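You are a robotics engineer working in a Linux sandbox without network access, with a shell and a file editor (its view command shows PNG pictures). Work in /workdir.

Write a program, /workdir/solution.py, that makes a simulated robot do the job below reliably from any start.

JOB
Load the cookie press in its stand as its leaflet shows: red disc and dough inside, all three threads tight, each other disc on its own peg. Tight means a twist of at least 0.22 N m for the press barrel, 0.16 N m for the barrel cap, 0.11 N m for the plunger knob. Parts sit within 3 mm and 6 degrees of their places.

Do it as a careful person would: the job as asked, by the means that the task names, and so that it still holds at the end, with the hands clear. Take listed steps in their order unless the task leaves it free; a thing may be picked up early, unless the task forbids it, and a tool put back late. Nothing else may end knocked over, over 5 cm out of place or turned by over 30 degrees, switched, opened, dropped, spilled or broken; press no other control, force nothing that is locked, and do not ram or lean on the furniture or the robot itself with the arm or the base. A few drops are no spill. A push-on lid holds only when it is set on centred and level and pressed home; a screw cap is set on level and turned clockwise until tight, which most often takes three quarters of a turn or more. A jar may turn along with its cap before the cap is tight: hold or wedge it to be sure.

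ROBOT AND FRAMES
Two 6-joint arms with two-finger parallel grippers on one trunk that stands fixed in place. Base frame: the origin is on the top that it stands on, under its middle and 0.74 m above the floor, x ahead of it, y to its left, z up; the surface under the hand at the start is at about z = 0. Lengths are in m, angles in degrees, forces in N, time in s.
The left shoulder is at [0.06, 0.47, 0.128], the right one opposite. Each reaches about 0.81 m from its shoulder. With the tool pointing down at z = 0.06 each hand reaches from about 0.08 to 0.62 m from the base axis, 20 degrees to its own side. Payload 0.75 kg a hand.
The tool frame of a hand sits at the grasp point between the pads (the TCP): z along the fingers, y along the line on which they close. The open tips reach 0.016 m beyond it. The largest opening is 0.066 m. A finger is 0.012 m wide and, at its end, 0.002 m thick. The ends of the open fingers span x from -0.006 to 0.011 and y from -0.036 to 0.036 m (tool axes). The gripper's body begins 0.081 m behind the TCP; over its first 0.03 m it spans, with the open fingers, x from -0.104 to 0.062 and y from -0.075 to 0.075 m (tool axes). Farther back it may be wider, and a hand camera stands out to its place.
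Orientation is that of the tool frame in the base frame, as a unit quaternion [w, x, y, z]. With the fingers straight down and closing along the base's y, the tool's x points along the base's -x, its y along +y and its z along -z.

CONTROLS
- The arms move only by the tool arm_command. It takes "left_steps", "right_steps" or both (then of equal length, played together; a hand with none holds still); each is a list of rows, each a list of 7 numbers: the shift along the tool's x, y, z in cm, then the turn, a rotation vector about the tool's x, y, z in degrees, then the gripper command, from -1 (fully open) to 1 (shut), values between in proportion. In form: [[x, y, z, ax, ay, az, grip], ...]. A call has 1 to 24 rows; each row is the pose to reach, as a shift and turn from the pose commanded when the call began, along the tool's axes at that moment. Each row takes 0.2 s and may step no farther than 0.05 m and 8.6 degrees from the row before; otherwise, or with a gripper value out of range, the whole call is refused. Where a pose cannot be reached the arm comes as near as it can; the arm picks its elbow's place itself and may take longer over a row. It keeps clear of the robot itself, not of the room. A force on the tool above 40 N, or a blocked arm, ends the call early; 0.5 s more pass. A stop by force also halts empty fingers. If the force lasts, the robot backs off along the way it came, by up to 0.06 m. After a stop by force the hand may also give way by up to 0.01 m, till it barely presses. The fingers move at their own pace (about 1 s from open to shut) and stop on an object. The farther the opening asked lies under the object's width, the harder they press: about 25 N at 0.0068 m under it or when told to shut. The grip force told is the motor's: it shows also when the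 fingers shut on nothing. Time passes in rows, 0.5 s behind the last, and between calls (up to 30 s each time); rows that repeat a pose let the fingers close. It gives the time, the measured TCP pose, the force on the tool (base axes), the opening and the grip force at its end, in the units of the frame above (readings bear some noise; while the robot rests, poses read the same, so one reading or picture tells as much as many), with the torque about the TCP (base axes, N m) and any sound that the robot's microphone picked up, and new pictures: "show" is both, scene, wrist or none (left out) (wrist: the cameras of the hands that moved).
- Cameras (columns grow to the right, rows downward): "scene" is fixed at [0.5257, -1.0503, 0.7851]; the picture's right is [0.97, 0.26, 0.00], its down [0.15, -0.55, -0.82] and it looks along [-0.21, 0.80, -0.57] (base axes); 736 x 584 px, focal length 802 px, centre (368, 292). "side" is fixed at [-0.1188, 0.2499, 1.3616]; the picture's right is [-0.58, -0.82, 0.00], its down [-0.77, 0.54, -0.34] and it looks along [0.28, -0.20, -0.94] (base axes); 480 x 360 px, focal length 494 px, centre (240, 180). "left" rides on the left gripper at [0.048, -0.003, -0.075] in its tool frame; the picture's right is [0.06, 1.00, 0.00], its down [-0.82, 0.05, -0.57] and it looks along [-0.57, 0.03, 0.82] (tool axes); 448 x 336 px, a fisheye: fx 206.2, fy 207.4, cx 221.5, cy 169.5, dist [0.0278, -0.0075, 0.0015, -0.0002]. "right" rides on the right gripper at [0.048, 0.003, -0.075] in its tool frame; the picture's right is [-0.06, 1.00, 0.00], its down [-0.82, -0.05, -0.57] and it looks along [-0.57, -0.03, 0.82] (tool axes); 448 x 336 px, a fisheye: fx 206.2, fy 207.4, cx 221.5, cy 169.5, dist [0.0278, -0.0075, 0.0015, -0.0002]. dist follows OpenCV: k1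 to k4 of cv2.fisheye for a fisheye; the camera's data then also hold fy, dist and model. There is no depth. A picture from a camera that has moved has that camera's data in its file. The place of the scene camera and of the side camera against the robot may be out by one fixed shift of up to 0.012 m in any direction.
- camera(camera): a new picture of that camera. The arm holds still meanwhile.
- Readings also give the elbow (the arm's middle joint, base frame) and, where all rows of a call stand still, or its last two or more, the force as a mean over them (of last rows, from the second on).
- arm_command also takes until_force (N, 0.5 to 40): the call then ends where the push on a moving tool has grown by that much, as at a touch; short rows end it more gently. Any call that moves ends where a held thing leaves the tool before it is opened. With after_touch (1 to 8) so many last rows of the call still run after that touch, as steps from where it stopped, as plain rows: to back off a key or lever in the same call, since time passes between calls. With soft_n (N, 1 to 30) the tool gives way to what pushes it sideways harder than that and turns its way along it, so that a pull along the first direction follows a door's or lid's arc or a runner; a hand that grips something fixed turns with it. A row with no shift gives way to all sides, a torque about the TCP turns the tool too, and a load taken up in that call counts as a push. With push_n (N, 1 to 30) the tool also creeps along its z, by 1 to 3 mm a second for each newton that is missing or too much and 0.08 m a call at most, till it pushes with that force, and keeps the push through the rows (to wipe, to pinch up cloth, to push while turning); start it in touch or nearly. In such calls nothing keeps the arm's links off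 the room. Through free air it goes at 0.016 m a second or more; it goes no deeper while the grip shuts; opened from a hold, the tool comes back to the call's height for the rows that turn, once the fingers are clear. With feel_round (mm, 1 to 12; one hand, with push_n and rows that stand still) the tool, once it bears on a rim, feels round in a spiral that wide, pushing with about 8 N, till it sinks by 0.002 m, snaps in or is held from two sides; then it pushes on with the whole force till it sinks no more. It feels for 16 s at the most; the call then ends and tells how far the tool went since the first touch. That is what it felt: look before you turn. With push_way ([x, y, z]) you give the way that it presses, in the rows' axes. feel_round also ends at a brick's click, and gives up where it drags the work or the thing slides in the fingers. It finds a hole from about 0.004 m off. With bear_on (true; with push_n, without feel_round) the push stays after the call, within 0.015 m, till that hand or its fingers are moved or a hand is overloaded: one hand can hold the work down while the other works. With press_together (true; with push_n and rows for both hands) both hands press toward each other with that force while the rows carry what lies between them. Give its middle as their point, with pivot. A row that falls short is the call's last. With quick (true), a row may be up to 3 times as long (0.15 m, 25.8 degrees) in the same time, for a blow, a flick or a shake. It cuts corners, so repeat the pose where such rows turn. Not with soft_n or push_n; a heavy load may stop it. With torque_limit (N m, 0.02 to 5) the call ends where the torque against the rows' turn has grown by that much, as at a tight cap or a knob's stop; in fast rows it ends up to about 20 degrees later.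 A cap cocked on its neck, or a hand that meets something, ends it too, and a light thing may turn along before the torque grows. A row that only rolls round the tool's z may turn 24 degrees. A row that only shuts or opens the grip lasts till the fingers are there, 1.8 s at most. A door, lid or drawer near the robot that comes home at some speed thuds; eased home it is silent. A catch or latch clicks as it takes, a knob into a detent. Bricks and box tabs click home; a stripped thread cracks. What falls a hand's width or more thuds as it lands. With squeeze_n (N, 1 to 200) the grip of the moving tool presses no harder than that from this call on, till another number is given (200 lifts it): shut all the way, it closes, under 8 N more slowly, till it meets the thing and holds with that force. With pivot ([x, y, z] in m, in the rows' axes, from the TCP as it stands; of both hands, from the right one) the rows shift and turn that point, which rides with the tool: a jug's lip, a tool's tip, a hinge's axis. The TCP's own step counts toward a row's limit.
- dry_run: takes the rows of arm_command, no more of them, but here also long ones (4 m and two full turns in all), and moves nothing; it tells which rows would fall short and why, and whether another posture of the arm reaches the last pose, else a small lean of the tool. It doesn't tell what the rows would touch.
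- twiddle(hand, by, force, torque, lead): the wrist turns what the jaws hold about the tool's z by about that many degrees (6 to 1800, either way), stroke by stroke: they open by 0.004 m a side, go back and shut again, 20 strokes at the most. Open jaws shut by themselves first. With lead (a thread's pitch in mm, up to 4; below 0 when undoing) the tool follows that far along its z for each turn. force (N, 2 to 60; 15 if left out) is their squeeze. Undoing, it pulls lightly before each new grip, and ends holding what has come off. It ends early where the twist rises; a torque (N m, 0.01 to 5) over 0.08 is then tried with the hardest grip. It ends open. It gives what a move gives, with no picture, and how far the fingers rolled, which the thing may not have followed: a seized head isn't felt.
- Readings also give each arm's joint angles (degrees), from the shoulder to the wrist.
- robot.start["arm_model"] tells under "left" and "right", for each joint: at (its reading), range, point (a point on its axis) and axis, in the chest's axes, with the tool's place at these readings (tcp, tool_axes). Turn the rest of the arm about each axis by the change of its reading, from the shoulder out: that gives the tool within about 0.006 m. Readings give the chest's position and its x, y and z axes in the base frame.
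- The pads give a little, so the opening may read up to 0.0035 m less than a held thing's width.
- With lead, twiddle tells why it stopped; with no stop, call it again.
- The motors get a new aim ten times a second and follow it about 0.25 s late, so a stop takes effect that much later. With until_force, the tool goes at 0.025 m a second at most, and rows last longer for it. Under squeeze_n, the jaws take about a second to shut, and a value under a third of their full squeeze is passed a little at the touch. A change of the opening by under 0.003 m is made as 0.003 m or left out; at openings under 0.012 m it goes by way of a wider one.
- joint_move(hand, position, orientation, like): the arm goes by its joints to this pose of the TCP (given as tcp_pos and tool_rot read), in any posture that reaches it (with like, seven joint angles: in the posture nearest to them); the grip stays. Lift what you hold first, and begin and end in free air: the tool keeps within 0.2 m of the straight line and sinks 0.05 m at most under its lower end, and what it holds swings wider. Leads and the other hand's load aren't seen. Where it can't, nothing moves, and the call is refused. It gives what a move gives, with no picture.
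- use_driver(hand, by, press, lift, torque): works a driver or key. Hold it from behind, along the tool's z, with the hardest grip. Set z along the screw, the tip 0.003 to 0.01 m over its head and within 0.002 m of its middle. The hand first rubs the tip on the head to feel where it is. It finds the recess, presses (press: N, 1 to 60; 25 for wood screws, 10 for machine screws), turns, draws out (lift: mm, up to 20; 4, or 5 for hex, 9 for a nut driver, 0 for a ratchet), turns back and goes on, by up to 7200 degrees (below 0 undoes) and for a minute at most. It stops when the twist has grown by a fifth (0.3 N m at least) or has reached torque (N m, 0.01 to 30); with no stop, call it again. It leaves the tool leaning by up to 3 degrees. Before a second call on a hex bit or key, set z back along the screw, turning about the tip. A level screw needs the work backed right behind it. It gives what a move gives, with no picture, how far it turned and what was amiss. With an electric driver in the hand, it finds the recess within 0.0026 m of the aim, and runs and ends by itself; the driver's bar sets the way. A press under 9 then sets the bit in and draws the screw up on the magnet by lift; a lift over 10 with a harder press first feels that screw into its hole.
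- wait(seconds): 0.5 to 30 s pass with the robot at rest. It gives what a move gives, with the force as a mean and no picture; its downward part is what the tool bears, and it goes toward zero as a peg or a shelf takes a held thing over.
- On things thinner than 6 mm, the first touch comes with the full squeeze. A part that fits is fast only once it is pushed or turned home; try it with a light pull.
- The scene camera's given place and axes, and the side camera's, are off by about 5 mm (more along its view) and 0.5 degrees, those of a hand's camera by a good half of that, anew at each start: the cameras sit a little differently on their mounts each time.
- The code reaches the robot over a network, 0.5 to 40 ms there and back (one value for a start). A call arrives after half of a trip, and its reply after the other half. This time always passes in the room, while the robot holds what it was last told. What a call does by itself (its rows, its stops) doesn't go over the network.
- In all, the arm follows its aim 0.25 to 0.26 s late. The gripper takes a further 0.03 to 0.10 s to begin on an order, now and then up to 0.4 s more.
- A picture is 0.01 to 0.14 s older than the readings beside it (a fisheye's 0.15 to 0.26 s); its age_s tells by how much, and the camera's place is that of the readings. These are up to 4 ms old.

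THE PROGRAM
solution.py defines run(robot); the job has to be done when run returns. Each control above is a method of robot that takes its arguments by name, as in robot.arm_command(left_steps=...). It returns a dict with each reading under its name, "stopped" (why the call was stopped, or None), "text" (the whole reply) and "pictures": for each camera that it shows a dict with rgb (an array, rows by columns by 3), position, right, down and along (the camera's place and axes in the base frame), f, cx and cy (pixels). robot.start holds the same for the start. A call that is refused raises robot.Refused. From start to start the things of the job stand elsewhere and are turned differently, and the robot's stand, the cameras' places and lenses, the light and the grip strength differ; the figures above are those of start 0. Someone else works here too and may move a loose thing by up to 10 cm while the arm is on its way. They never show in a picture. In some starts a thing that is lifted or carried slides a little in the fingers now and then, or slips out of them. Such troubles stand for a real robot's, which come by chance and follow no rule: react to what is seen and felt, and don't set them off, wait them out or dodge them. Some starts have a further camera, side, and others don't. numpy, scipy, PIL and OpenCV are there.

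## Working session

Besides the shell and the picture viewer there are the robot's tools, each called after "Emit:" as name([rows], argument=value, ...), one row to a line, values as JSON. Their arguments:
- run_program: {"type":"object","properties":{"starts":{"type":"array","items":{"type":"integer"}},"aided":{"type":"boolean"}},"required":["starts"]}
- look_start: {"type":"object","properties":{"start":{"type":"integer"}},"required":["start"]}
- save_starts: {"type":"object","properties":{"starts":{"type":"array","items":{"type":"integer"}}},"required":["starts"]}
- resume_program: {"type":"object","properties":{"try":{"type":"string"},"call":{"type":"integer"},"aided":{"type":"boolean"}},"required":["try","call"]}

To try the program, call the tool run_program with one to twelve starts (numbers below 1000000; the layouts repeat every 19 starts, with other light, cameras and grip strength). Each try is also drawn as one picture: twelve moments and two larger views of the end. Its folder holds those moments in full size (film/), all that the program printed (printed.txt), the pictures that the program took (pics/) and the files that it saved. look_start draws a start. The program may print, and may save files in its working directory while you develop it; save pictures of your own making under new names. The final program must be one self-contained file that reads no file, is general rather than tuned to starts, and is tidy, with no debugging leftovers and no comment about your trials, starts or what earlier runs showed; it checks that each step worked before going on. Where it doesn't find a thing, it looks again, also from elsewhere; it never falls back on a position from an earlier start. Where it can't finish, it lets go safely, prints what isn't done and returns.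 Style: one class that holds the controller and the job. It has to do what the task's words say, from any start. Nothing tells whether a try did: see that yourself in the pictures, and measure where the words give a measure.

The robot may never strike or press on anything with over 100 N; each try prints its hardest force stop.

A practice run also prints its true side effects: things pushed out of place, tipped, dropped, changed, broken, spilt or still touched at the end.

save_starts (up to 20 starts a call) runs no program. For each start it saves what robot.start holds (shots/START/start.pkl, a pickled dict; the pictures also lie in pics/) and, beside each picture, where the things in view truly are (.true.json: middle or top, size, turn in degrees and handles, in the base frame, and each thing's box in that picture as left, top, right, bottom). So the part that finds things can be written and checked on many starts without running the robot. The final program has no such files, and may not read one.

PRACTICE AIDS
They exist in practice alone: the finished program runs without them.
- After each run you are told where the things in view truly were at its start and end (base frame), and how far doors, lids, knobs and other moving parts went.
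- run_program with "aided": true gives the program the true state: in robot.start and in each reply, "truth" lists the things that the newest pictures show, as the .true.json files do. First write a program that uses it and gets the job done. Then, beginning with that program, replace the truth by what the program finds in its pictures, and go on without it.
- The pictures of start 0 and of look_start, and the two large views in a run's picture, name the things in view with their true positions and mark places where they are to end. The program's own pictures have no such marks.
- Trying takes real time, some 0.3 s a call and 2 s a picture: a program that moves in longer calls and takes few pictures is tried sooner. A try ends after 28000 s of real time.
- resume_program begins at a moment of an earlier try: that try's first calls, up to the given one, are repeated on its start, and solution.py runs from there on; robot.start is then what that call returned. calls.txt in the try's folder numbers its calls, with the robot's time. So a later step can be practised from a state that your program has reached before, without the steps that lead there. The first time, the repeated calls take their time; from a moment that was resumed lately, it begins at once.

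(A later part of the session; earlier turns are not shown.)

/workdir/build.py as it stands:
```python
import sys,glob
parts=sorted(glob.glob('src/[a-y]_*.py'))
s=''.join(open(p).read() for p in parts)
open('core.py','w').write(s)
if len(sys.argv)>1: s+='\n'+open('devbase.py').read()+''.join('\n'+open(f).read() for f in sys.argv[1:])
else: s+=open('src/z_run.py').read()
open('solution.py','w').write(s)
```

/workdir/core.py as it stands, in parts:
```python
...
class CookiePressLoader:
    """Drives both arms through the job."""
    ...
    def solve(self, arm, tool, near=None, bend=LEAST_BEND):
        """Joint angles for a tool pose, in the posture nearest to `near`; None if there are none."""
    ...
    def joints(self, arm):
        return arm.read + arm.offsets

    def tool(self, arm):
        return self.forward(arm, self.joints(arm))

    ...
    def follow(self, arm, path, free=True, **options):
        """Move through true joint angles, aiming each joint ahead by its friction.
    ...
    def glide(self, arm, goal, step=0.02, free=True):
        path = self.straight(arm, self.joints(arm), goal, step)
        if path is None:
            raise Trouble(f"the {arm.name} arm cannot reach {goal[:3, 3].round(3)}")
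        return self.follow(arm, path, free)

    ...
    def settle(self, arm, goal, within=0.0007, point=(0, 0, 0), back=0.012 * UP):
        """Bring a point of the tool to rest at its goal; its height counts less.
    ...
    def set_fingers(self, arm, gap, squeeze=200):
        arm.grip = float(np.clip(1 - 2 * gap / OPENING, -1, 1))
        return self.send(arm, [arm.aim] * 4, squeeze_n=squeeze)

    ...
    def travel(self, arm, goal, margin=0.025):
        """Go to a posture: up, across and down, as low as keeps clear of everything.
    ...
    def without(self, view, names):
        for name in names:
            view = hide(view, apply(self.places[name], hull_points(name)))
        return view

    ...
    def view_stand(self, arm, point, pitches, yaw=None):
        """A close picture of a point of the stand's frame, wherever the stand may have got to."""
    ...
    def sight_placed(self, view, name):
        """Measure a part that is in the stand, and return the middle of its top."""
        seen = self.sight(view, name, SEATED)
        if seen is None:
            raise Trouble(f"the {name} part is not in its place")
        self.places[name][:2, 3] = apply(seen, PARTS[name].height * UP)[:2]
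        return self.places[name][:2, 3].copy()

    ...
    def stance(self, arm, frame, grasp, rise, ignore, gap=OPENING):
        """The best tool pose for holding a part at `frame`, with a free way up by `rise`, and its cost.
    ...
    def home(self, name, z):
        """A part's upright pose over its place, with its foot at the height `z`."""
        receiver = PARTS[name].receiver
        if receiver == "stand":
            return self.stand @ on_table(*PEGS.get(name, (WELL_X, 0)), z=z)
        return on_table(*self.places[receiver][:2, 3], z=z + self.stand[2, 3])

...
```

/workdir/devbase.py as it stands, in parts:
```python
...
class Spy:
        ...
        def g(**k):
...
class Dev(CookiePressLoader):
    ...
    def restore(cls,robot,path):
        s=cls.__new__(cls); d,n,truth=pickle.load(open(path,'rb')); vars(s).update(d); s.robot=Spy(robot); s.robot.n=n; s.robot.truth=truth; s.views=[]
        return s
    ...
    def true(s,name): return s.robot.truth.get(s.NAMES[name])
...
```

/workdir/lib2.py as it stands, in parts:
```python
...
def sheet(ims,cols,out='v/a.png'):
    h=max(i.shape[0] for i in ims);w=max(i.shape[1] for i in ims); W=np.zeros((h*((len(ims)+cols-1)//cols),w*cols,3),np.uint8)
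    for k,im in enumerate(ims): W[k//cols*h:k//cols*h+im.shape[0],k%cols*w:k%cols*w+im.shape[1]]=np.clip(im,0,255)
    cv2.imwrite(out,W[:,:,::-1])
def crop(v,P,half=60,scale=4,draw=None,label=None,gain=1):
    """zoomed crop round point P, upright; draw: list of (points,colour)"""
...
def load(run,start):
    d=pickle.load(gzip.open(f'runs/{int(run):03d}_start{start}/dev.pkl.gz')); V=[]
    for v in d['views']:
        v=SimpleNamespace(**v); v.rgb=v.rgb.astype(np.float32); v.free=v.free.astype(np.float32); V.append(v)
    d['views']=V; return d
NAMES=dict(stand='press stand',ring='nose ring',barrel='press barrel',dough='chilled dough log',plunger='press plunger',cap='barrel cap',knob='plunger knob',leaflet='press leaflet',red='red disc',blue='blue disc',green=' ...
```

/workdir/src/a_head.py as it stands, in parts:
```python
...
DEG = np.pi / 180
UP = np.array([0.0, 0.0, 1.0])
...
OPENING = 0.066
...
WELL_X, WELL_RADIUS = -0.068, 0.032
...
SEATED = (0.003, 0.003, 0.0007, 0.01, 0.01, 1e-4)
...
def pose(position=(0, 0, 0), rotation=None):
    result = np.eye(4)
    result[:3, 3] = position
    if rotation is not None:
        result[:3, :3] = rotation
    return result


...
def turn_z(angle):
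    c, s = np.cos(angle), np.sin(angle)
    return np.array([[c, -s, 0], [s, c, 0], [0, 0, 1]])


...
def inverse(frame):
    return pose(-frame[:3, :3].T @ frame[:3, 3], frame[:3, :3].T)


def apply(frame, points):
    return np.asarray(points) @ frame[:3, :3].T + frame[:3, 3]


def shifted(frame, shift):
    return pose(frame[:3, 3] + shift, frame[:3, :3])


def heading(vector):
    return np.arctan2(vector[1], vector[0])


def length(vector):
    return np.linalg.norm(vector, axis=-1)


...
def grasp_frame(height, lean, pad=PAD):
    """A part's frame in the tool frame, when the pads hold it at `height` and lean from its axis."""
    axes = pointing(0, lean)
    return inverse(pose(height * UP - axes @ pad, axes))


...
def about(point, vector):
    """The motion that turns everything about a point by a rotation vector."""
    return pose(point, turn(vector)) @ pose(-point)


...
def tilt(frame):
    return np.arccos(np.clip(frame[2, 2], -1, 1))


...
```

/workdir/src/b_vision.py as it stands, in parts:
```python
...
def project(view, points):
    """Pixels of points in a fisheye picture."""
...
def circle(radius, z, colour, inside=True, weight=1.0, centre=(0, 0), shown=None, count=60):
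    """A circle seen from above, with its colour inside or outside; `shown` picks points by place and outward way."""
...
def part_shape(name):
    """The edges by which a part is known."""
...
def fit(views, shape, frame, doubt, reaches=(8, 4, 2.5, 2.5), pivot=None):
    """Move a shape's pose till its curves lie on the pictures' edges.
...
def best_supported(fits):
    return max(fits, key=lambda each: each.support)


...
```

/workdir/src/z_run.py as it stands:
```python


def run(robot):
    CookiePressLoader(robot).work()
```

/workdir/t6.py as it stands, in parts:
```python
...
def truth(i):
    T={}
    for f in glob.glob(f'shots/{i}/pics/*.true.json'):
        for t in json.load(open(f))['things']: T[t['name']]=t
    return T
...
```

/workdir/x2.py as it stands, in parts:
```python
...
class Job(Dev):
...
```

```bash
cd /workdir; python3 build.py; cat > t67.py <<'E'
from lib2 import *
d=load(72,44); ims=[]
for v in d['views']:
    if v.n in(389,398,419,444,474,482):
        F=v.seen; sh=part_shape('barrel')(apply(inverse(F),v.pose[:3,3])); g=inverse(v.tool)@F
        print(v.n,'grasp axis in tool',(g[:3,2]).round(3),'pos',(g[:3,3]*1e3).round(1),'gap',v.gap,'read',(v.read/DEG).round(1),v.truth['press barrel']['centre'],v.truth['press barrel']['tilt'])
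        im=np.clip(cv2.resize(v.rgb,None,fx=1,fy=1),0,255).astype(np.uint8)[::-1,::-1].copy()
        for c in sh:
            for p in project(v,apply(F,c.points)): cv2.circle(im,(int(447-p[0]),int(335-p[1])),1,(0,255,0),-1)
        cv2.putText(im,str(v.n),(3,14),0,.5,(255,255,0),1); ims.append(im)
sheet(ims,3)
E
python3 t67.py; grep -h "held red" runs/072_start44/log.txt runs/072_start27/log.txt | cut -c1-170 | head -12
```

```text
389 grasp axis in tool [-0.97  0.01 -0.25] pos [65.2 -0.7 25.6] gap 0.0517 read [-67.7  21.5 112.7  14.6 -29.   -9.6] [0.255, -0.075, 0.104] 179
398 grasp axis in tool [-0.98  0.   -0.21] pos [65.8 -0.8 22.8] gap 0.0517 read [-68.   24.2 112.8  13.5 -34.2  -6.5] [0.252, -0.08, 0.095] 177
419 grasp axis in tool [-1.   -0.01 -0.08] pos [65.8 -0.5 14.9] gap 0.0517 read [-66.6  25.4 116.4  12.7 -46.7  -7.1] [0.256, -0.069, 0.104] 178
444 grasp axis in tool [-0.99 -0.02  0.11] pos [65.5  0.2  2.2] gap 0.0517 read [-66.5  32.  115.5  10.1 -63.4  -5.5] [0.259, -0.072, 0.107] 176
474 grasp axis in tool [-0.99  0.    0.16] pos [64.  -1.3 -1.4] gap 0.051 read [-66.5  34.7 114.3  10.  -68.4  -3.8] [0.259, -0.074, 0.107] 175
482 grasp axis in tool [-0.99  0.    0.16] pos [64.2 -1.  -1.6] gap 0.0512 read [-66.5  38.6 114.1   9.5 -72.1  -3.6] [0.259, -0.071, 0.083] 175
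   [185] held red 1.00/61 0.98/52 change [ 0.3  0.6 -0.5] 1.4 err [7.2 0.4 0.5] foot 60.5 tilt 1.4 0 F [-1.0, 0.5, -2.3]
   [196] held red 0.94/162 1.00/51 change [ 0.1 -0.3 -0.4] 1.0 err [5.9 0.3 1. ] foot 53.0 tilt 1.2 1 F [0.5, -0.2, 2.0]
   [205] held red 0.89/44 0.98/52 change [-0.9  0.2 -0.4] 3.7 err [5.5 0.7 1.4] foot 45.5 tilt 15.7 22 F [-1.0, -1.3, 14.6]
   [209] held red 0.98/52 1.00/51 change [0.7 0.1 1.2] 5.5 err [5.7 1.  0. ] foot 66.2 tilt 21.2 22 F [-0.1, 0.8, -2.1]
   [220] held red 0.93/162 1.00/52 change [-0.3 -0.3 -0.3] 0.7 err [6.3 0.8 0.9] foot 55.9 tilt 0.8 0 F [0.2, -0.1, 0.8]
   [227] held red 0.86/50 1.00/51 change [-0.5  0.1 -1.2] 4.2 err [5.6 1.  1.6] foot 45.7 tilt 14.9 20 F [1.6, 0.7, 4.1]
   [231] held red 1.00/51 1.00/52 change [0.9 0.1 1.5] 5.4 err [6.1 1.3 0.5] foot 66.6 tilt 20.3 21 F [-0.3, 0.0, -1.7]
   [242] held red 0.94/163 1.00/52 change [-0.4 -0.3 -0.3] 1.7 err [6.3 0.8 0.6] foot 53.6 tilt 1.9 0 F [0.1, 1.2, 1.9]
   [251] held red 0.89/45 1.00/51 change [-0.6 -0.1 -0.8] 3.1 err [6.2 1.2 1.5] foot 45.6 tilt 16.0 21 F [1.2, 1.4, 5.1]
   [255] held red 1.00/51 1.00/52 change [ 0.8 -0.   1. ] 3.7 err [ 5.5  1.  -0.1] foot 67.1 tilt 19.5 21 F [0.1, 0.5, -1.5]
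   [266] held red 0.93/162 1.00/51 change [-0.1 -0.2 -0.2] 0.6 err [5.6 0.8 0.6] foot 53.6 tilt 0.8 1 F [0.3, 0.3, 1.2]
   [274] held red 0.91/47 0.96/50 change [-0.9  0.3 -1. ] 3.6 err [5.5 1.1 1.6] foot 45.7 tilt 15.6 21 F [0.9, 1.0, 6.6]
```

View /workdir/v/a.png

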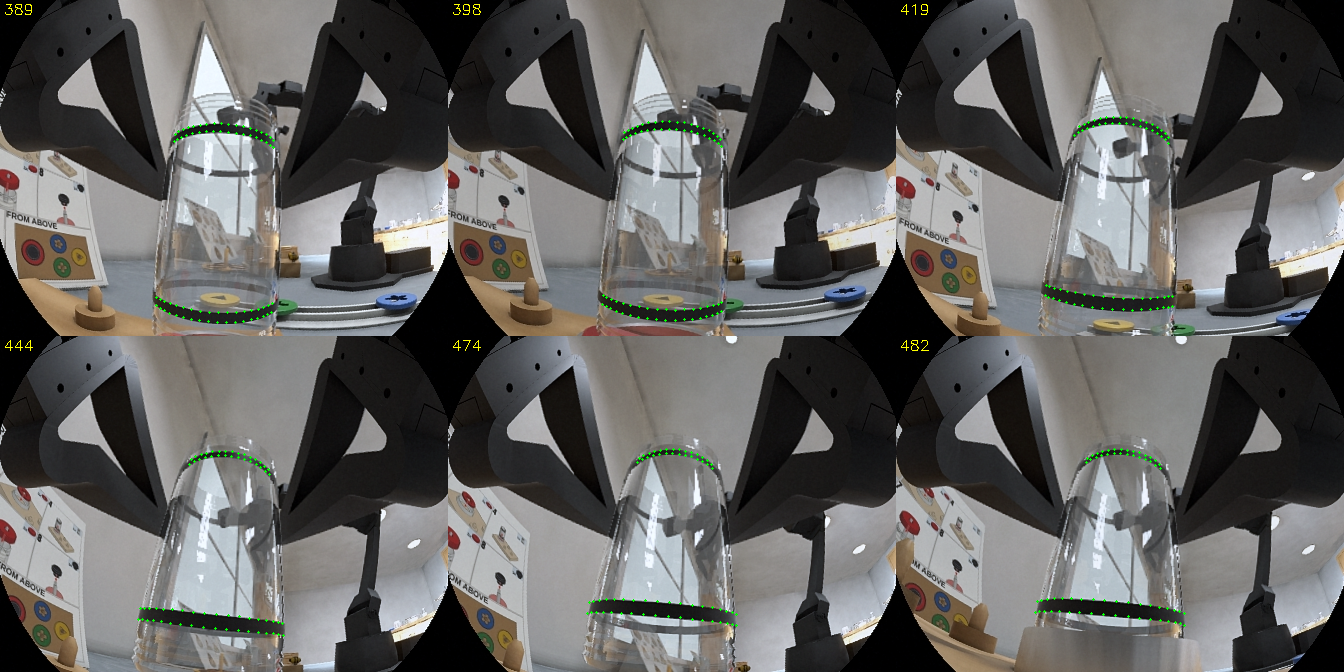

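```bash
cd /workdir; sed -n '/checkpoint red/,$p' runs/072_start27/log.txt | cut -c1-200 | head -24;  sed -n '/Trying/,$p' runs/072_start42/log.txt | cut -c1-200 | grep -v REFUSED | head -24
cat > t68.py <<'E'
from lib2 import *
run,start,a,b=map(int,sys.argv[1:5]); d=load(run,start)
for n,name,k,o in d['log']:
    if a<=n<=b and name=='arm_command':
        h='left' if 'left_steps' in k else 'right'; R=np.array(k[h+'_steps'])
        print(n,len(R),'F',o[h+'_wrist_force'],'pos',o[h+'_tcp_pos'],o[h+'_joint angles'],o['stopped'])
        if len(R)>12: print(R[[3,7,11,15],:6].round(2))
E
python3 t68.py 72 27 246 258; python3 t68.py 72 27 276 286;  python3 t68.py 72 42 355 366
```

```text
== checkpoint red call 214 t=237.9
 plan barrel 0.29 right lean 75
   [221] sight barrel 1.00/84 1.00/84 err [-2.5  1.2 -2. ] tilt 90.0
   [225] sight barrel 1.00/80 1.00/80 err [-2.1  1.  -1.9] tilt 90.0
   [239] held barrel 1.00/80 1.00/73 change [-0.1 -0.4  0. ] 0.7 err [-2.4  1.4 -2.8] foot 102.1 tilt 91.0 90 F [-1.8, -4.9, -0.8]
   [244] stand True 0.98/50 0.98/50 err [-3.   0.6 -0.1] 0.1
   [244] sight ring 0.74/159 0.74/159 err [-3.3  0.1  0.2] tilt 0.8
REFUSED joint_move it found no way there; nothing moved {'position': [0.445, -0.118, 0.231], 'like': [40.555, 2.378, 0.0, 119.79, -12.867, -22.717, 6.771]}
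   [251] held barrel 0.74/159 1.00/73 change [ 0.1 -0.  -0.4] 0.1 err [-3.2 -0.7 -0.3] foot 53.7 tilt 0.4 1 F [-0.8, 0.6, 1.2]
   [251] moved? False 0.00/0 [0.  0.  0.1]
   [256] held barrel 0.00/0 1.00/73 change [-0.   0.1  0.1] 0.4 err [-3.5 -0.7 -0.2] foot 40.9 tilt 1.5 2 F [-1.5, -1.8, 11.2]
   FOOT barrel 41.0 true [0.04, 0.142] tilt 2 rel [ 0.  0. 59.] ring 0.022 0
   [259 arm_command t=315.4] the right tool went since the first touch: [-0.0011, -0.0007, -0.0021]
   [261] held barrel 1.00/73 1.00/73 change [-1.6 -0.2 -0.6] 0.7 err [-3.2 -0.6 -0.7] foot 41.4 tilt 4.6 5 F [0.5, 3.0, 8.9]
   FOOT barrel 41.5 true [0.039, 0.144] tilt 5 rel [ 2.  1. 60.] ring 0.022 0
   [265] held barrel 1.00/73 1.00/73 change [-0.1 -0.1 -0.2] 0.3 err [-3.6 -1.3 -0.3] foot 41.0 tilt 5.4 6 F [1.5, 2.4, -3.7]
REFUSED joint_move it found no way there; nothing moved {'position': [0.379, -0.034, 0.216], 'like': [54.655, 45.988, 0.0, 19.998, -2.495, 111.359, 8.307]}
   [271] stand True 0.93/58 0.93/58 err [-3.3  0.3 -0.1] -0.4
   [271] sight ring 0.75/158 0.75/158 err [-3.7 -0.   0. ] tilt 0.8
REFUSED joint_move it found no way there; nothing moved {'position': [0.447, -0.115, 0.231], 'like': [40.693, 3.031, 0.0, 119.479, -12.23, -23.759, 6.065]}
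   [278] held barrel 0.75/158 1.00/73 change [-0.1 -0.1  0.3] 0.2 err [-3.3 -0.3  0. ] foot 53.0 tilt 0.3 1 F [0.1, 0.2, 1.0]
   [278] moved? False 0.00/0 [0.  0.  0.1]
   [287] held barrel 0.00/0 0.99/72 change [0.1 0.  0.2] 2.3 err [-3.4 -0.6 -1.1] foot 34.9 tilt 1.0 0 F [-4.2, -3.9, 12.9]
   FOOT barrel 35.0 true [0.035, 0.136] tilt 0 rel [ 0.  0. 54.] ring 0.022 0
Trying again: the barrel's thread did not catch, so its other end goes down.
 plan barrel 0.3 left lean 75
   [337] sight barrel 1.00/84 1.00/84 err [3.3 0.2 0.9] tilt 90.0
   [341] sight barrel 1.00/80 1.00/80 err [3.6 0.1 1. ] tilt 90.0
   [347] held barrel 1.00/80 1.00/74 change [ 0.  -0.5 -0.1] 0.3 err [ 4.  -0.6  1. ] foot 104.2 tilt 90.3 90 F [1.2, -0.8, -2.0]
   [352] stand True 0.93/43 0.93/43 err [3.2 1.2 0.1] 0.3
   [352] sight ring 0.74/163 0.74/163 err [3.5 1.3 1. ] tilt 0.4
   [359] held barrel 0.74/163 1.00/74 change [-1.1 -0.3  0.5] 0.3 err [ 3.   0.1 -0.1] foot 55.9 tilt 0.1 1 F [-0.1, -0.2, 1.1]
   [359] moved? False 0.80/64 [ 0.9 -1.9  0.2]
   [364] held barrel 0.30/73 0.39/72 change [-3.2 -0.1  0.5] 0.4 err [ 3.7 -0.1  0.8] foot 41.8 tilt 1.4 2 F [-0.1, 2.1, 11.7]
   FOOT barrel 41.7 true [0.04, 0.143] tilt 2 rel [ 0.  0. 59.] ring 0.022 0
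   [367 arm_command t=458.4] the left tool went since the first touch: [-0.0077, 0.0025, -0.0016]
   [369] held barrel 0.39/72 1.00/74 change [-0.5  0.1 -0.1] 3.0 err [ 3.9 -0.3  0. ] foot 42.1 tilt 2.4 3 F [-1.8, -0.9, 10.3]
   FOOT barrel 42.0 true [0.04, 0.143] tilt 3 rel [ 1. -1. 60.] ring 0.022 0
   [373] held barrel 1.00/74 1.00/74 change [-0.1  0.4 -0.4] 0.1 err [3.7 0.9 0.5] foot 46.6 tilt 3.2 4 F [1.0, -1.5, -2.8]
   [379] stand True 0.91/40 0.91/40 err [ 3.8  1.  -0. ] 0.3
   [379] sight ring 0.76/161 0.76/161 err [2.9 1.2 1. ] tilt 0.4
   [386] held barrel 0.76/161 1.00/74 change [-0.2 -0.5  0.2] 0.1 err [3.5 0.8 0.7] foot 53.7 tilt 0.2 1 F [-0.3, -0.1, 0.7]
   [386] moved? False 0.73/72 [ 1.  -2.4  0.7]
   [397] held barrel 0.73/72 1.00/74 change [-0.6  0.  -0.3] 3.1 err [3.1 1.  0.9] foot 35.9 tilt 1.2 0 F [-4.8, 5.8, 14.2]
   FOOT barrel 35.9 true [0.035, 0.136] tilt 0 rel [ 0.  0. 53.] ring 0.022 0
   [401] stand True 0.93/88 0.93/88 err [ 3.4 -0.3 -0.3] 0.5
   [402] sight ring 0.92/52 0.92/52 err [ 3.6 -0.2  0.1] tilt 0.2
   [402] caught? True 1.00/76 1.00/76 0.33/76 [35.0, 34.8, 44.3] barrel [1. 0.] z35 t0 y109
248 4 F [0.0, -0.2, 1.4] pos [0.4384, -0.109, 0.1409] [40.9, 13.3, 0.0, 124.3, -12.5, -35.5, 6.9] None
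249 4 F [0.0, 0.8, 0.2] pos [0.4395, -0.1097, 0.1294] [40.8, 15.2, 0.0, 124.8, -11.5, -38.1, 6.1] None
252 8 F [0.5, 1.0, 0.7] pos [0.4307, -0.1158, 0.125] [40.4, 21.1, 0.0, 128.8, -9.8, -59.7, 3.6] None
253 17 F [-4.7, -4.0, 8.5] pos [0.4418, -0.107, 0.1164] [40.6, 18.5, 0.0, 124.6, -11.5, -42.6, 5.5] None
[[ 1.1   0.31 -0.04 -0.28  0.06  0.19]
 [ 0.01  0.07 -0.68  0.05 -1.48  0.14]
 [-0.1  -0.03  1.42  0.04 10.35 -0.23]
 [ 1.59  0.02  1.55 -0.04 11.2   0.24]]
254 8 F [-2.2, -1.4, 11.1] pos [0.4411, -0.107, 0.116] [40.8, 18.5, 0.0, 124.8, -11.1, -42.9, 4.6] None
258 2 F [-0.4, -0.2, -2.4] pos [0.4406, -0.1071, 0.1217] [40.8, 17.5, 0.0, 124.7, -11.3, -41.8, 5.1] None
276 4 F [0.6, 0.6, 0.4] pos [0.44, -0.1061, 0.1266] [41.0, 16.2, 0.0, 124.3, -11.6, -39.2, 6.0] None
279 8 F [-0.5, 0.0, 1.2] pos [0.4323, -0.1143, 0.1206] [40.5, 22.5, 0.0, 128.2, -9.5, -60.9, 3.0] None
280 6 F [-0.1, -0.3, 0.9] pos [0.4322, -0.1142, 0.1239] [40.5, 22.0, 0.0, 128.3, -9.5, -60.8, 3.3] None
281 17 F [-3.6, -2.8, 6.3] pos [0.4408, -0.1054, 0.1085] [40.9, 19.9, 0.0, 124.7, -10.6, -44.4, 4.6] None
[[ 0.67  0.05  0.34 -0.04 -0.74  0.02]
 [-0.04 -0.16 -0.66  0.31 -1.55  0.07]
 [-0.03 -0.19  1.39  0.13 10.48 -0.2 ]
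 [ 1.7  -0.14  1.49  0.09 11.27  0.31]]
282 5 F [-0.4, -0.4, 10.4] pos [0.4409, -0.1055, 0.1084] [40.9, 19.8, 0.0, 124.6, -10.8, -44.0, 4.7] None
283 2 F [-2.7, -2.3, 9.3] pos [0.441, -0.1055, 0.1084] [41.0, 19.8, 0.0, 124.6, -10.6, -44.0, 4.6] None
284 2 F [-5.1, -2.9, 13.6] pos [0.4411, -0.1054, 0.1084] [41.0, 19.9, 0.0, 124.6, -10.5, -44.2, 4.5] None
285 2 F [-4.7, -4.0, 13.8] pos [0.4413, -0.1053, 0.1084] [41.0, 20.0, 0.0, 124.6, -10.5, -44.4, 4.5] None
356 4 F [0.4, 0.0, 1.3] pos [0.303, 0.1008, 0.1335] [52.7, 1.9, 0.0, 140.9, -14.2, -38.1, 11.7] None
357 4 F [0.5, 0.6, 0.5] pos [0.3027, 0.0998, 0.1235] [53.1, 4.2, 0.0, 141.4, -12.3, -41.2, 10.0] None
360 4 F [1.0, -0.9, 1.5] pos [0.2973, 0.1088, 0.1174] [52.2, 13.0, 0.0, 145.7, -10.7, -66.2, 7.2] None
361 17 F [-2.6, 6.2, 10.2] pos [0.305, 0.0979, 0.1058] [52.7, 9.5, 0.0, 141.8, -11.7, -48.8, 8.5] None
[[ 0.75  0.08  0.42  0.01 -0.68  0.11]
 [ 1.47 -0.01 -0.59  0.16  0.11 -0.14]
 [ 0.22  0.15  1.27 -0.82 10.48  0.38]
 [ 1.63  0.25  1.44 -0.9  11.28  0.29]]
362 7 F [-0.6, 1.5, 11.7] pos [0.3049, 0.098, 0.1057] [52.7, 9.4, 0.0, 141.8, -11.7, -48.5, 8.4] None
366 2 F [0.9, -0.3, -2.5] pos [0.3062, 0.0966, 0.1095] [52.8, 8.6, 0.0, 141.3, -11.8, -46.9, 8.5] None
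```

```bash
cd /workdir; cat > t69.py <<'E'
from lib2 import *
ims=[]
c=CookiePressLoader.__new__(CookiePressLoader)
for run,start in((67,10),(67,12),(67,13),(67,15),(68,14),(68,17),(68,18),(68,32),(69,18),(69,24),(69,27),(69,35)):
    d=load(run,start)
    for v in d['views']:
        if v.held=='red' and getattr(v,'seen',None) is not None and v.seen[2,3]<.047 and v.tag=='held':
            c.places=dict(v.places); c.places['red']=v.seen; w=c.without(v,['red'])
            f=best_supported(fit([w],part_shape('ring'),shifted(v.places['ring'],-.0013*UP),SEATED,r) for r in((5,2.5,2.5),(14,8,4,2.5,2.5)))
            Rh=turn_z(np.pi/2-heading(v.tool[:3,1])); T=np.array(v.truth['red disc']['centre'])-v.truth['nose ring']['centre']
            m=(Rh@(v.seen[:3,3]-apply(f.pose,.02*UP)))*1e3; b=(Rh@(v.seen[:3,3]-v.places['ring'][:3,3]))*1e3
            print(start,'seen',m.round(1),'believed',b[:2].round(1),'true',(Rh@T*1e3-(0,0,13)).round(1),f'{f.share:.2f}/{f.visible:.0f}','lean',round(180-tilt(v.tool)/DEG))
            sh=part_shape('ring')(apply(inverse(f.pose),v.pose[:3,3]))
            ims.append(crop(v,v.seen[:3,3],85,2,[(apply(f.pose,k.points),(0,255,0)) for k in sh[:2]],label=f'{start}'))
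sheet(ims,4)
E
python3 t69.py
```

```text
10 seen [1.  0.3 0.7] believed [0.1 0.1] true [ 1.   0.3 -0. ] 0.96/53 lean 2
12 seen [1.  1.  0.8] believed [-0.3  0.3] true [ 0.9  0.5 -0. ] 0.96/51 lean 2
13 seen [ 1.7 -1.4  0.6] believed [1.7 0. ] true [ 1.2 -0.7 -0. ] 0.83/51 lean 1
15 seen [0.6 0.  0. ] believed [ 0.2 -0.2] true [-2.2  0.5 -0. ] 0.44/56 lean 30
14 seen [ 0.   0.9 -0.1] believed [0.8 1.7] true [-0.3  1.  -0. ] 0.90/45 lean 1
17 seen [ 0.  -0.4 -0.5] believed [-0.5 -0. ] true [-0.9 -0.5 -1. ] 0.91/47 lean 2
18 seen [-1.1 -1.9  0. ] believed [-0.4 -0.5] true [-0.4 -2.2  1. ] 0.58/43 lean 14
32 seen [-0.4  0.   1. ] believed [0.2 0.5] true [-1.  -0.3 -0. ] 0.95/42 lean 1
18 seen [-0.2 -1.1 -0.7] believed [ 0.2 -1.1] true [-0.7 -1.2 -0. ] 0.74/43 lean 15
24 seen [ 1.3 -0.8  1.2] believed [ 1.6 -0.1] true [ 1.4 -0.4  1. ] 0.93/60 lean 2
27 seen [ 0.3 -0.3 -0.8] believed [ 0.  -0.9] true [ 0.  -1.4 -2. ] 0.96/46 lean 2
35 seen [0.4 0.8 0.6] believed [1.2 1.2] true [ 0.7  1.2 -0. ] 0.90/46 lean 1
```

View /workdir/v/a.png

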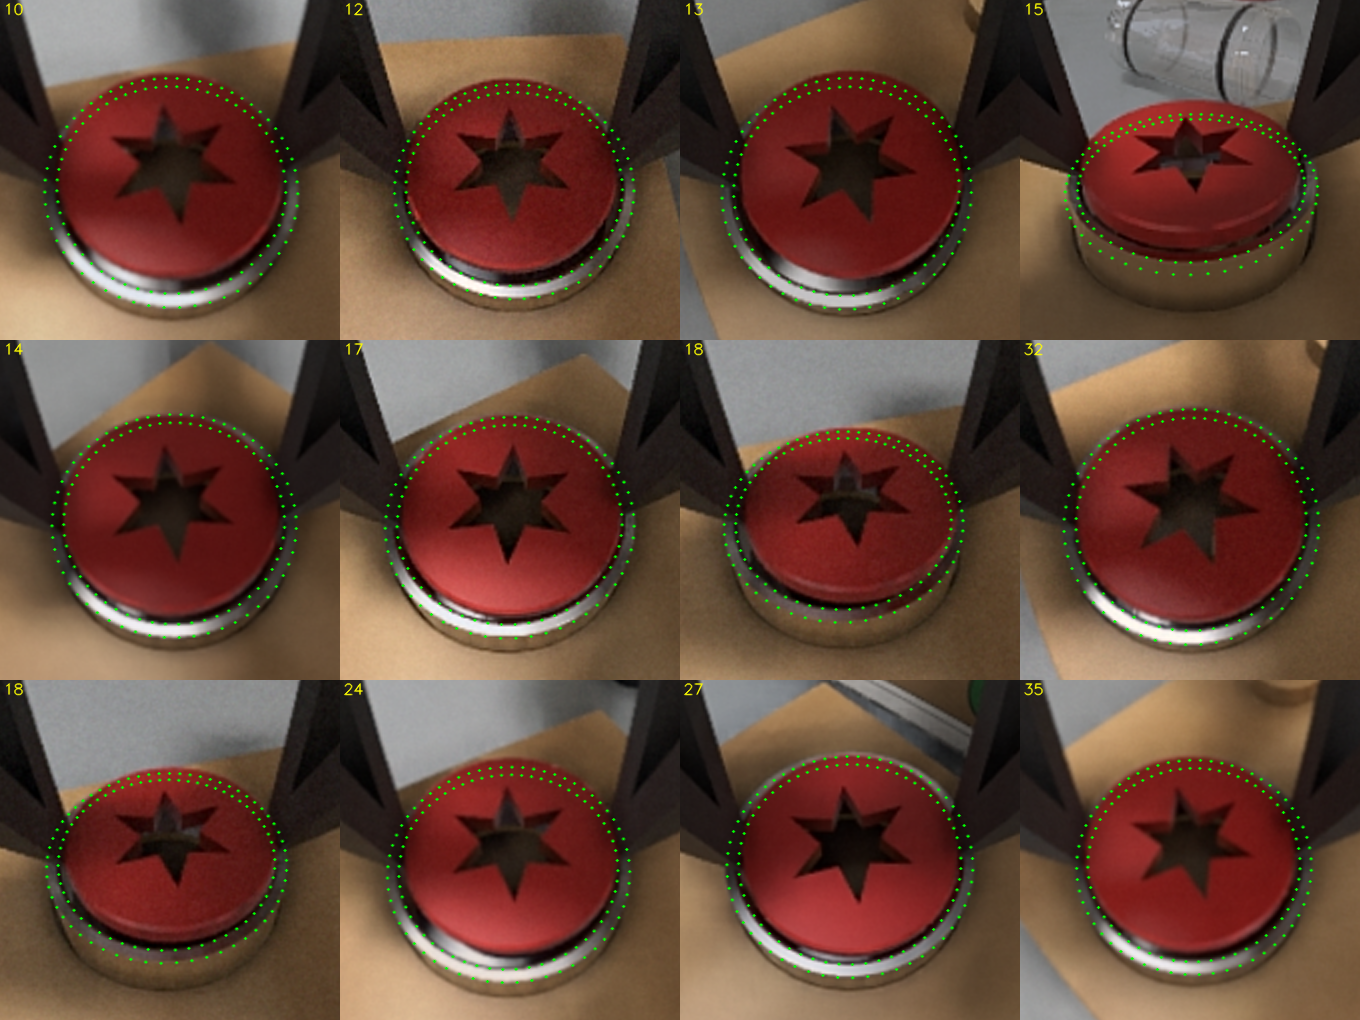

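```bash
cd /workdir; grep -h "checkpoint red" runs/072_start38/log.txt runs/072_start44/log.txt; cat > e15.py <<'E'
def state(c,tag,arm):
    c.robot.camera(camera='scene'); t,g=c.true('red'),c.true('ring'); T=c.tool(arm)
    print(tag,'tip z',round(apply(T,(0,0,.016))[2]*1e3,1),'F',c.reply[arm.name+'_wrist_force'],'red rel',((np.array(t['centre'])-g['centre'])*1e3).round(),'tilt',t['tilt'],'yaw',t['yaw'],'ring',g['foot_top_z'][0],g['tilt'],g['yaw'],flush=True)
    return t['tilt']<4 and t['centre'][2]<.031
def run(robot):
    c=Job.restore(robot,CK)
    c.set_fingers(c.arms[1],OPENING)
    arm=min(c.arms,key=lambda a:length(c.tool(a)[:3,3]-c.places['ring'][:3,3]))
    view=c.view_stand(arm,np.array([WELL_X,0,.04]),(0,15,30,45)); c.sight_placed(view,'ring')
    for gap,twist,start in PLAN:
        frame=c.home('red',.030)
        for lean in(0,15,30,45):
            st=c.stance(arm,frame,grasp_frame(0.006,lean*DEG),.04,['ring','red'],gap)
            if np.isfinite(st.cost): break
        c.set_fingers(arm,gap*1e0)
        tool=about(frame[:3,3],start*DEG*UP)@st.tool
        c.travel(arm,c.solve(arm,shifted(tool,.04*UP)))
        c.settle(arm,shifted(tool,.025*UP),.001)
        c.glide(arm,tool,.003,free=False)
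        if state(c,f'lean {lean} gap {gap} start {start} pressed',arm): break
        if twist:
            path=[c.solve(arm,about(frame[:3,3],a*DEG*UP)@tool,c.joints(arm),bend=0) for a in np.r_[np.linspace(0,twist,8),np.linspace(twist,-twist,14),np.linspace(-twist,0,8)]]
            c.follow(arm,[q for q in path if q is not None],free=False)
            if state(c,f'   twisted {twist}',arm): break
        c.glide(arm,shifted(tool,.04*UP),.01,free=False)
        if state(c,'   lifted',arm): break
E
cat > p15.py <<'E'
CK='/workdir/runs/069_start24/ck_red.pkl'
PLAN=[(.034,0,0),(.034,0,60),(.034,0,-60),(.024,45,0),(.024,45,60),(.034,45,0),(.014,45,0)]
E
python3 build.py x2.py p15.py e15.py
```

```text
== checkpoint red call 261 t=286.9
== checkpoint red call 359 t=391.1
```

Emit:
resume_program(try="069_start24", call=209, aided=true)

```text
start 24: the program ran to its end; ended at 341 s after 66 calls; force stops 0; side effects: none; picture: runs/073_start24/film.png
truly, at the start (base frame, m): press stand middle [0.297, -0.053, 0.028], turned -95.0 degrees; nose ring middle [0.449, 0.263, 0.01], turned -160.0 degrees; blue disc middle [0.212, -0.289, 0.016], turned -89.0 degrees; red disc middle [0.286, -0.287, 0.016], turned -89.0 degrees; green disc middle [0.36, -0.286, 0.016], turned -89.0 degrees; yellow disc middle [0.434, -0.284, 0.016], turned -89.0 degrees; chilled dough log middle [0.232, 0.307, 0.034], turned -70.0 degrees; press plunger middle [0.367, 0.381, 0.045], turned -3.0 degrees; press barrel middle [0.127, 0.042, 0.026], turned -98.0 degrees; barrel cap middle [0.438, -0.09, 0.009], turned -146.0 degrees; plunger knob middle [0.428, 0.092, 0.016], turned 14.0 degrees; ribbed drainer middle [0.323, -0.287, 0.007], turned -89.0 degrees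; press leaflet middle [0.612, 0.063, 0.133], turned -89.0 degrees; white saucer middle [0.232, 0.307, 0.007], turned -70.0 degrees; cake pillar middle [0.357, -0.53, 0.05], turned -90.0 degrees; sugar bee middle [0.305, -0.53, 0.038], turned 0.0 degrees
truly, at the end (base frame, m): press stand middle [0.303, -0.056, 0.028], turned -96.0 degrees; nose ring middle [0.31, 0.011, 0.032], turned 25.0 degrees; blue disc middle [0.212, -0.289, 0.016], turned -89.0 degrees; red disc middle [0.312, 0.009, 0.071], turned -173.0 degrees; green disc middle [0.36, -0.286, 0.016], turned -89.0 degrees; yellow disc middle [0.434, -0.284, 0.016], turned -89.0 degrees; chilled dough log middle [0.232, 0.307, 0.034], turned -70.0 degrees; press plunger middle [0.367, 0.381, 0.045], turned -3.0 degrees; press barrel middle [0.127, 0.042, 0.026], turned -98.0 degrees; barrel cap middle [0.438, -0.09, 0.009], turned -146.0 degrees; plunger knob middle [0.428, 0.092, 0.016], turned 14.0 degrees; white saucer middle [0.232, 0.307, 0.007], turned -70.0 degrees; press leaflet middle [0.612, 0.063, 0.133], turned -89.0 degrees; ribbed drainer middle [0.323, -0.287, 0.007], turned -89.0 degrees
   [213] stand True 0.97/100 0.97/100 err [ 2.9 -2.2 -0.9] 0.2
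   [213] sight ring 0.71/180 0.72/180 err [ 3.3 -2.3  1.1] tilt 0.5
lean 0 gap 0.034 start 0 pressed tip z 41.0 F [-3.1, -5.5, 15.5] red rel [2. 2. 4.] tilt 27 yaw -58.0 ring 0.022 0 167.0
   lifted tip z 70.8 F [0.4, 0.2, -1.7] red rel [1. 3. 5.] tilt 27 yaw -58.0 ring 0.022 0 167.0
lean 0 gap 0.034 start 60 pressed tip z 45.3 F [-2.5, -4.6, 17.7] red rel [2. 2. 5.] tilt 23 yaw -57.0 ring 0.022 0 167.0
   lifted tip z 70.9 F [1.2, 0.0, -1.5] red rel [2. 2. 5.] tilt 24 yaw -57.0 ring 0.022 0 167.0
lean 0 gap 0.034 start -60 pressed tip z 44.3 F [-1.8, -3.6, 18.2] red rel [2. 2. 5.] tilt 24 yaw -57.0 ring 0.022 0 167.0
   lifted tip z 71.6 F [-0.5, 0.4, -1.7] red rel [2. 2. 4.] tilt 26 yaw -57.0 ring 0.022 0 167.0
lean 0 gap 0.024 start 0 pressed tip z 38.0 F [-2.2, -3.4, 15.0] red rel [1. 2. 4.] tilt 25 yaw -57.0 ring 0.022 0 167.0
   twisted 45 tip z 35.1 F [-3.8, -6.0, 5.8] red rel [2. 2. 4.] tilt 26 yaw -69.0 ring 0.022 0 156.0
   lifted tip z 70.2 F [0.3, -0.2, -1.7] red rel [2. 1. 4.] tilt 26 yaw -68.0 ring 0.022 0 157.0
lean 0 gap 0.024 start 60 pressed tip z 41.6 F [-2.5, -5.1, 17.0] red rel [2. 2. 4.] tilt 26 yaw -68.0 ring 0.022 0 157.0
   twisted 45 tip z 35.2 F [0.8, 1.3, 1.7] red rel [2. 1. 4.] tilt 26 yaw -87.0 ring 0.022 0 138.0
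   lifted tip z 68.3 F [0.6, 0.8, -1.4] red rel [2. 1. 4.] tilt 25 yaw -86.0 ring 0.054 1 139.0
lean 0 gap 0.034 start 0 pressed tip z 42.7 F [-1.9, -3.5, 18.3] red rel [ 2. -1.  4.] tilt 28 yaw -148.0 ring 0.027 2 78.0
   twisted 45 tip z 37.2 F [-2.8, -5.4, 6.4] red rel [ 3. -2.  4.] tilt 26 yaw -149.0 ring 0.022 0 77.0
   lifted tip z 71.6 F [-0.5, 0.3, -1.7] red rel [ 3. -1.  5.] tilt 26 yaw -148.0 ring 0.056 0 78.0
lean 0 gap 0.014 start 0 pressed tip z 35.8 F [-0.3, 1.1, 7.2] red rel [3. 0. 4.] tilt 25 yaw -129.0 ring 0.022 0 75.0
   twisted 45 tip z 34.4 F [-2.7, -5.8, 6.1] red rel [ 2. -2.  4.] tilt 26 yaw -174.0 ring 0.022 0 24.0
   lifted tip z 69.3 F [0.7, 0.0, -0.7] red rel [ 2. -2. 39.] tilt 26 yaw -173.0 ring 0.022 0 25.0
```

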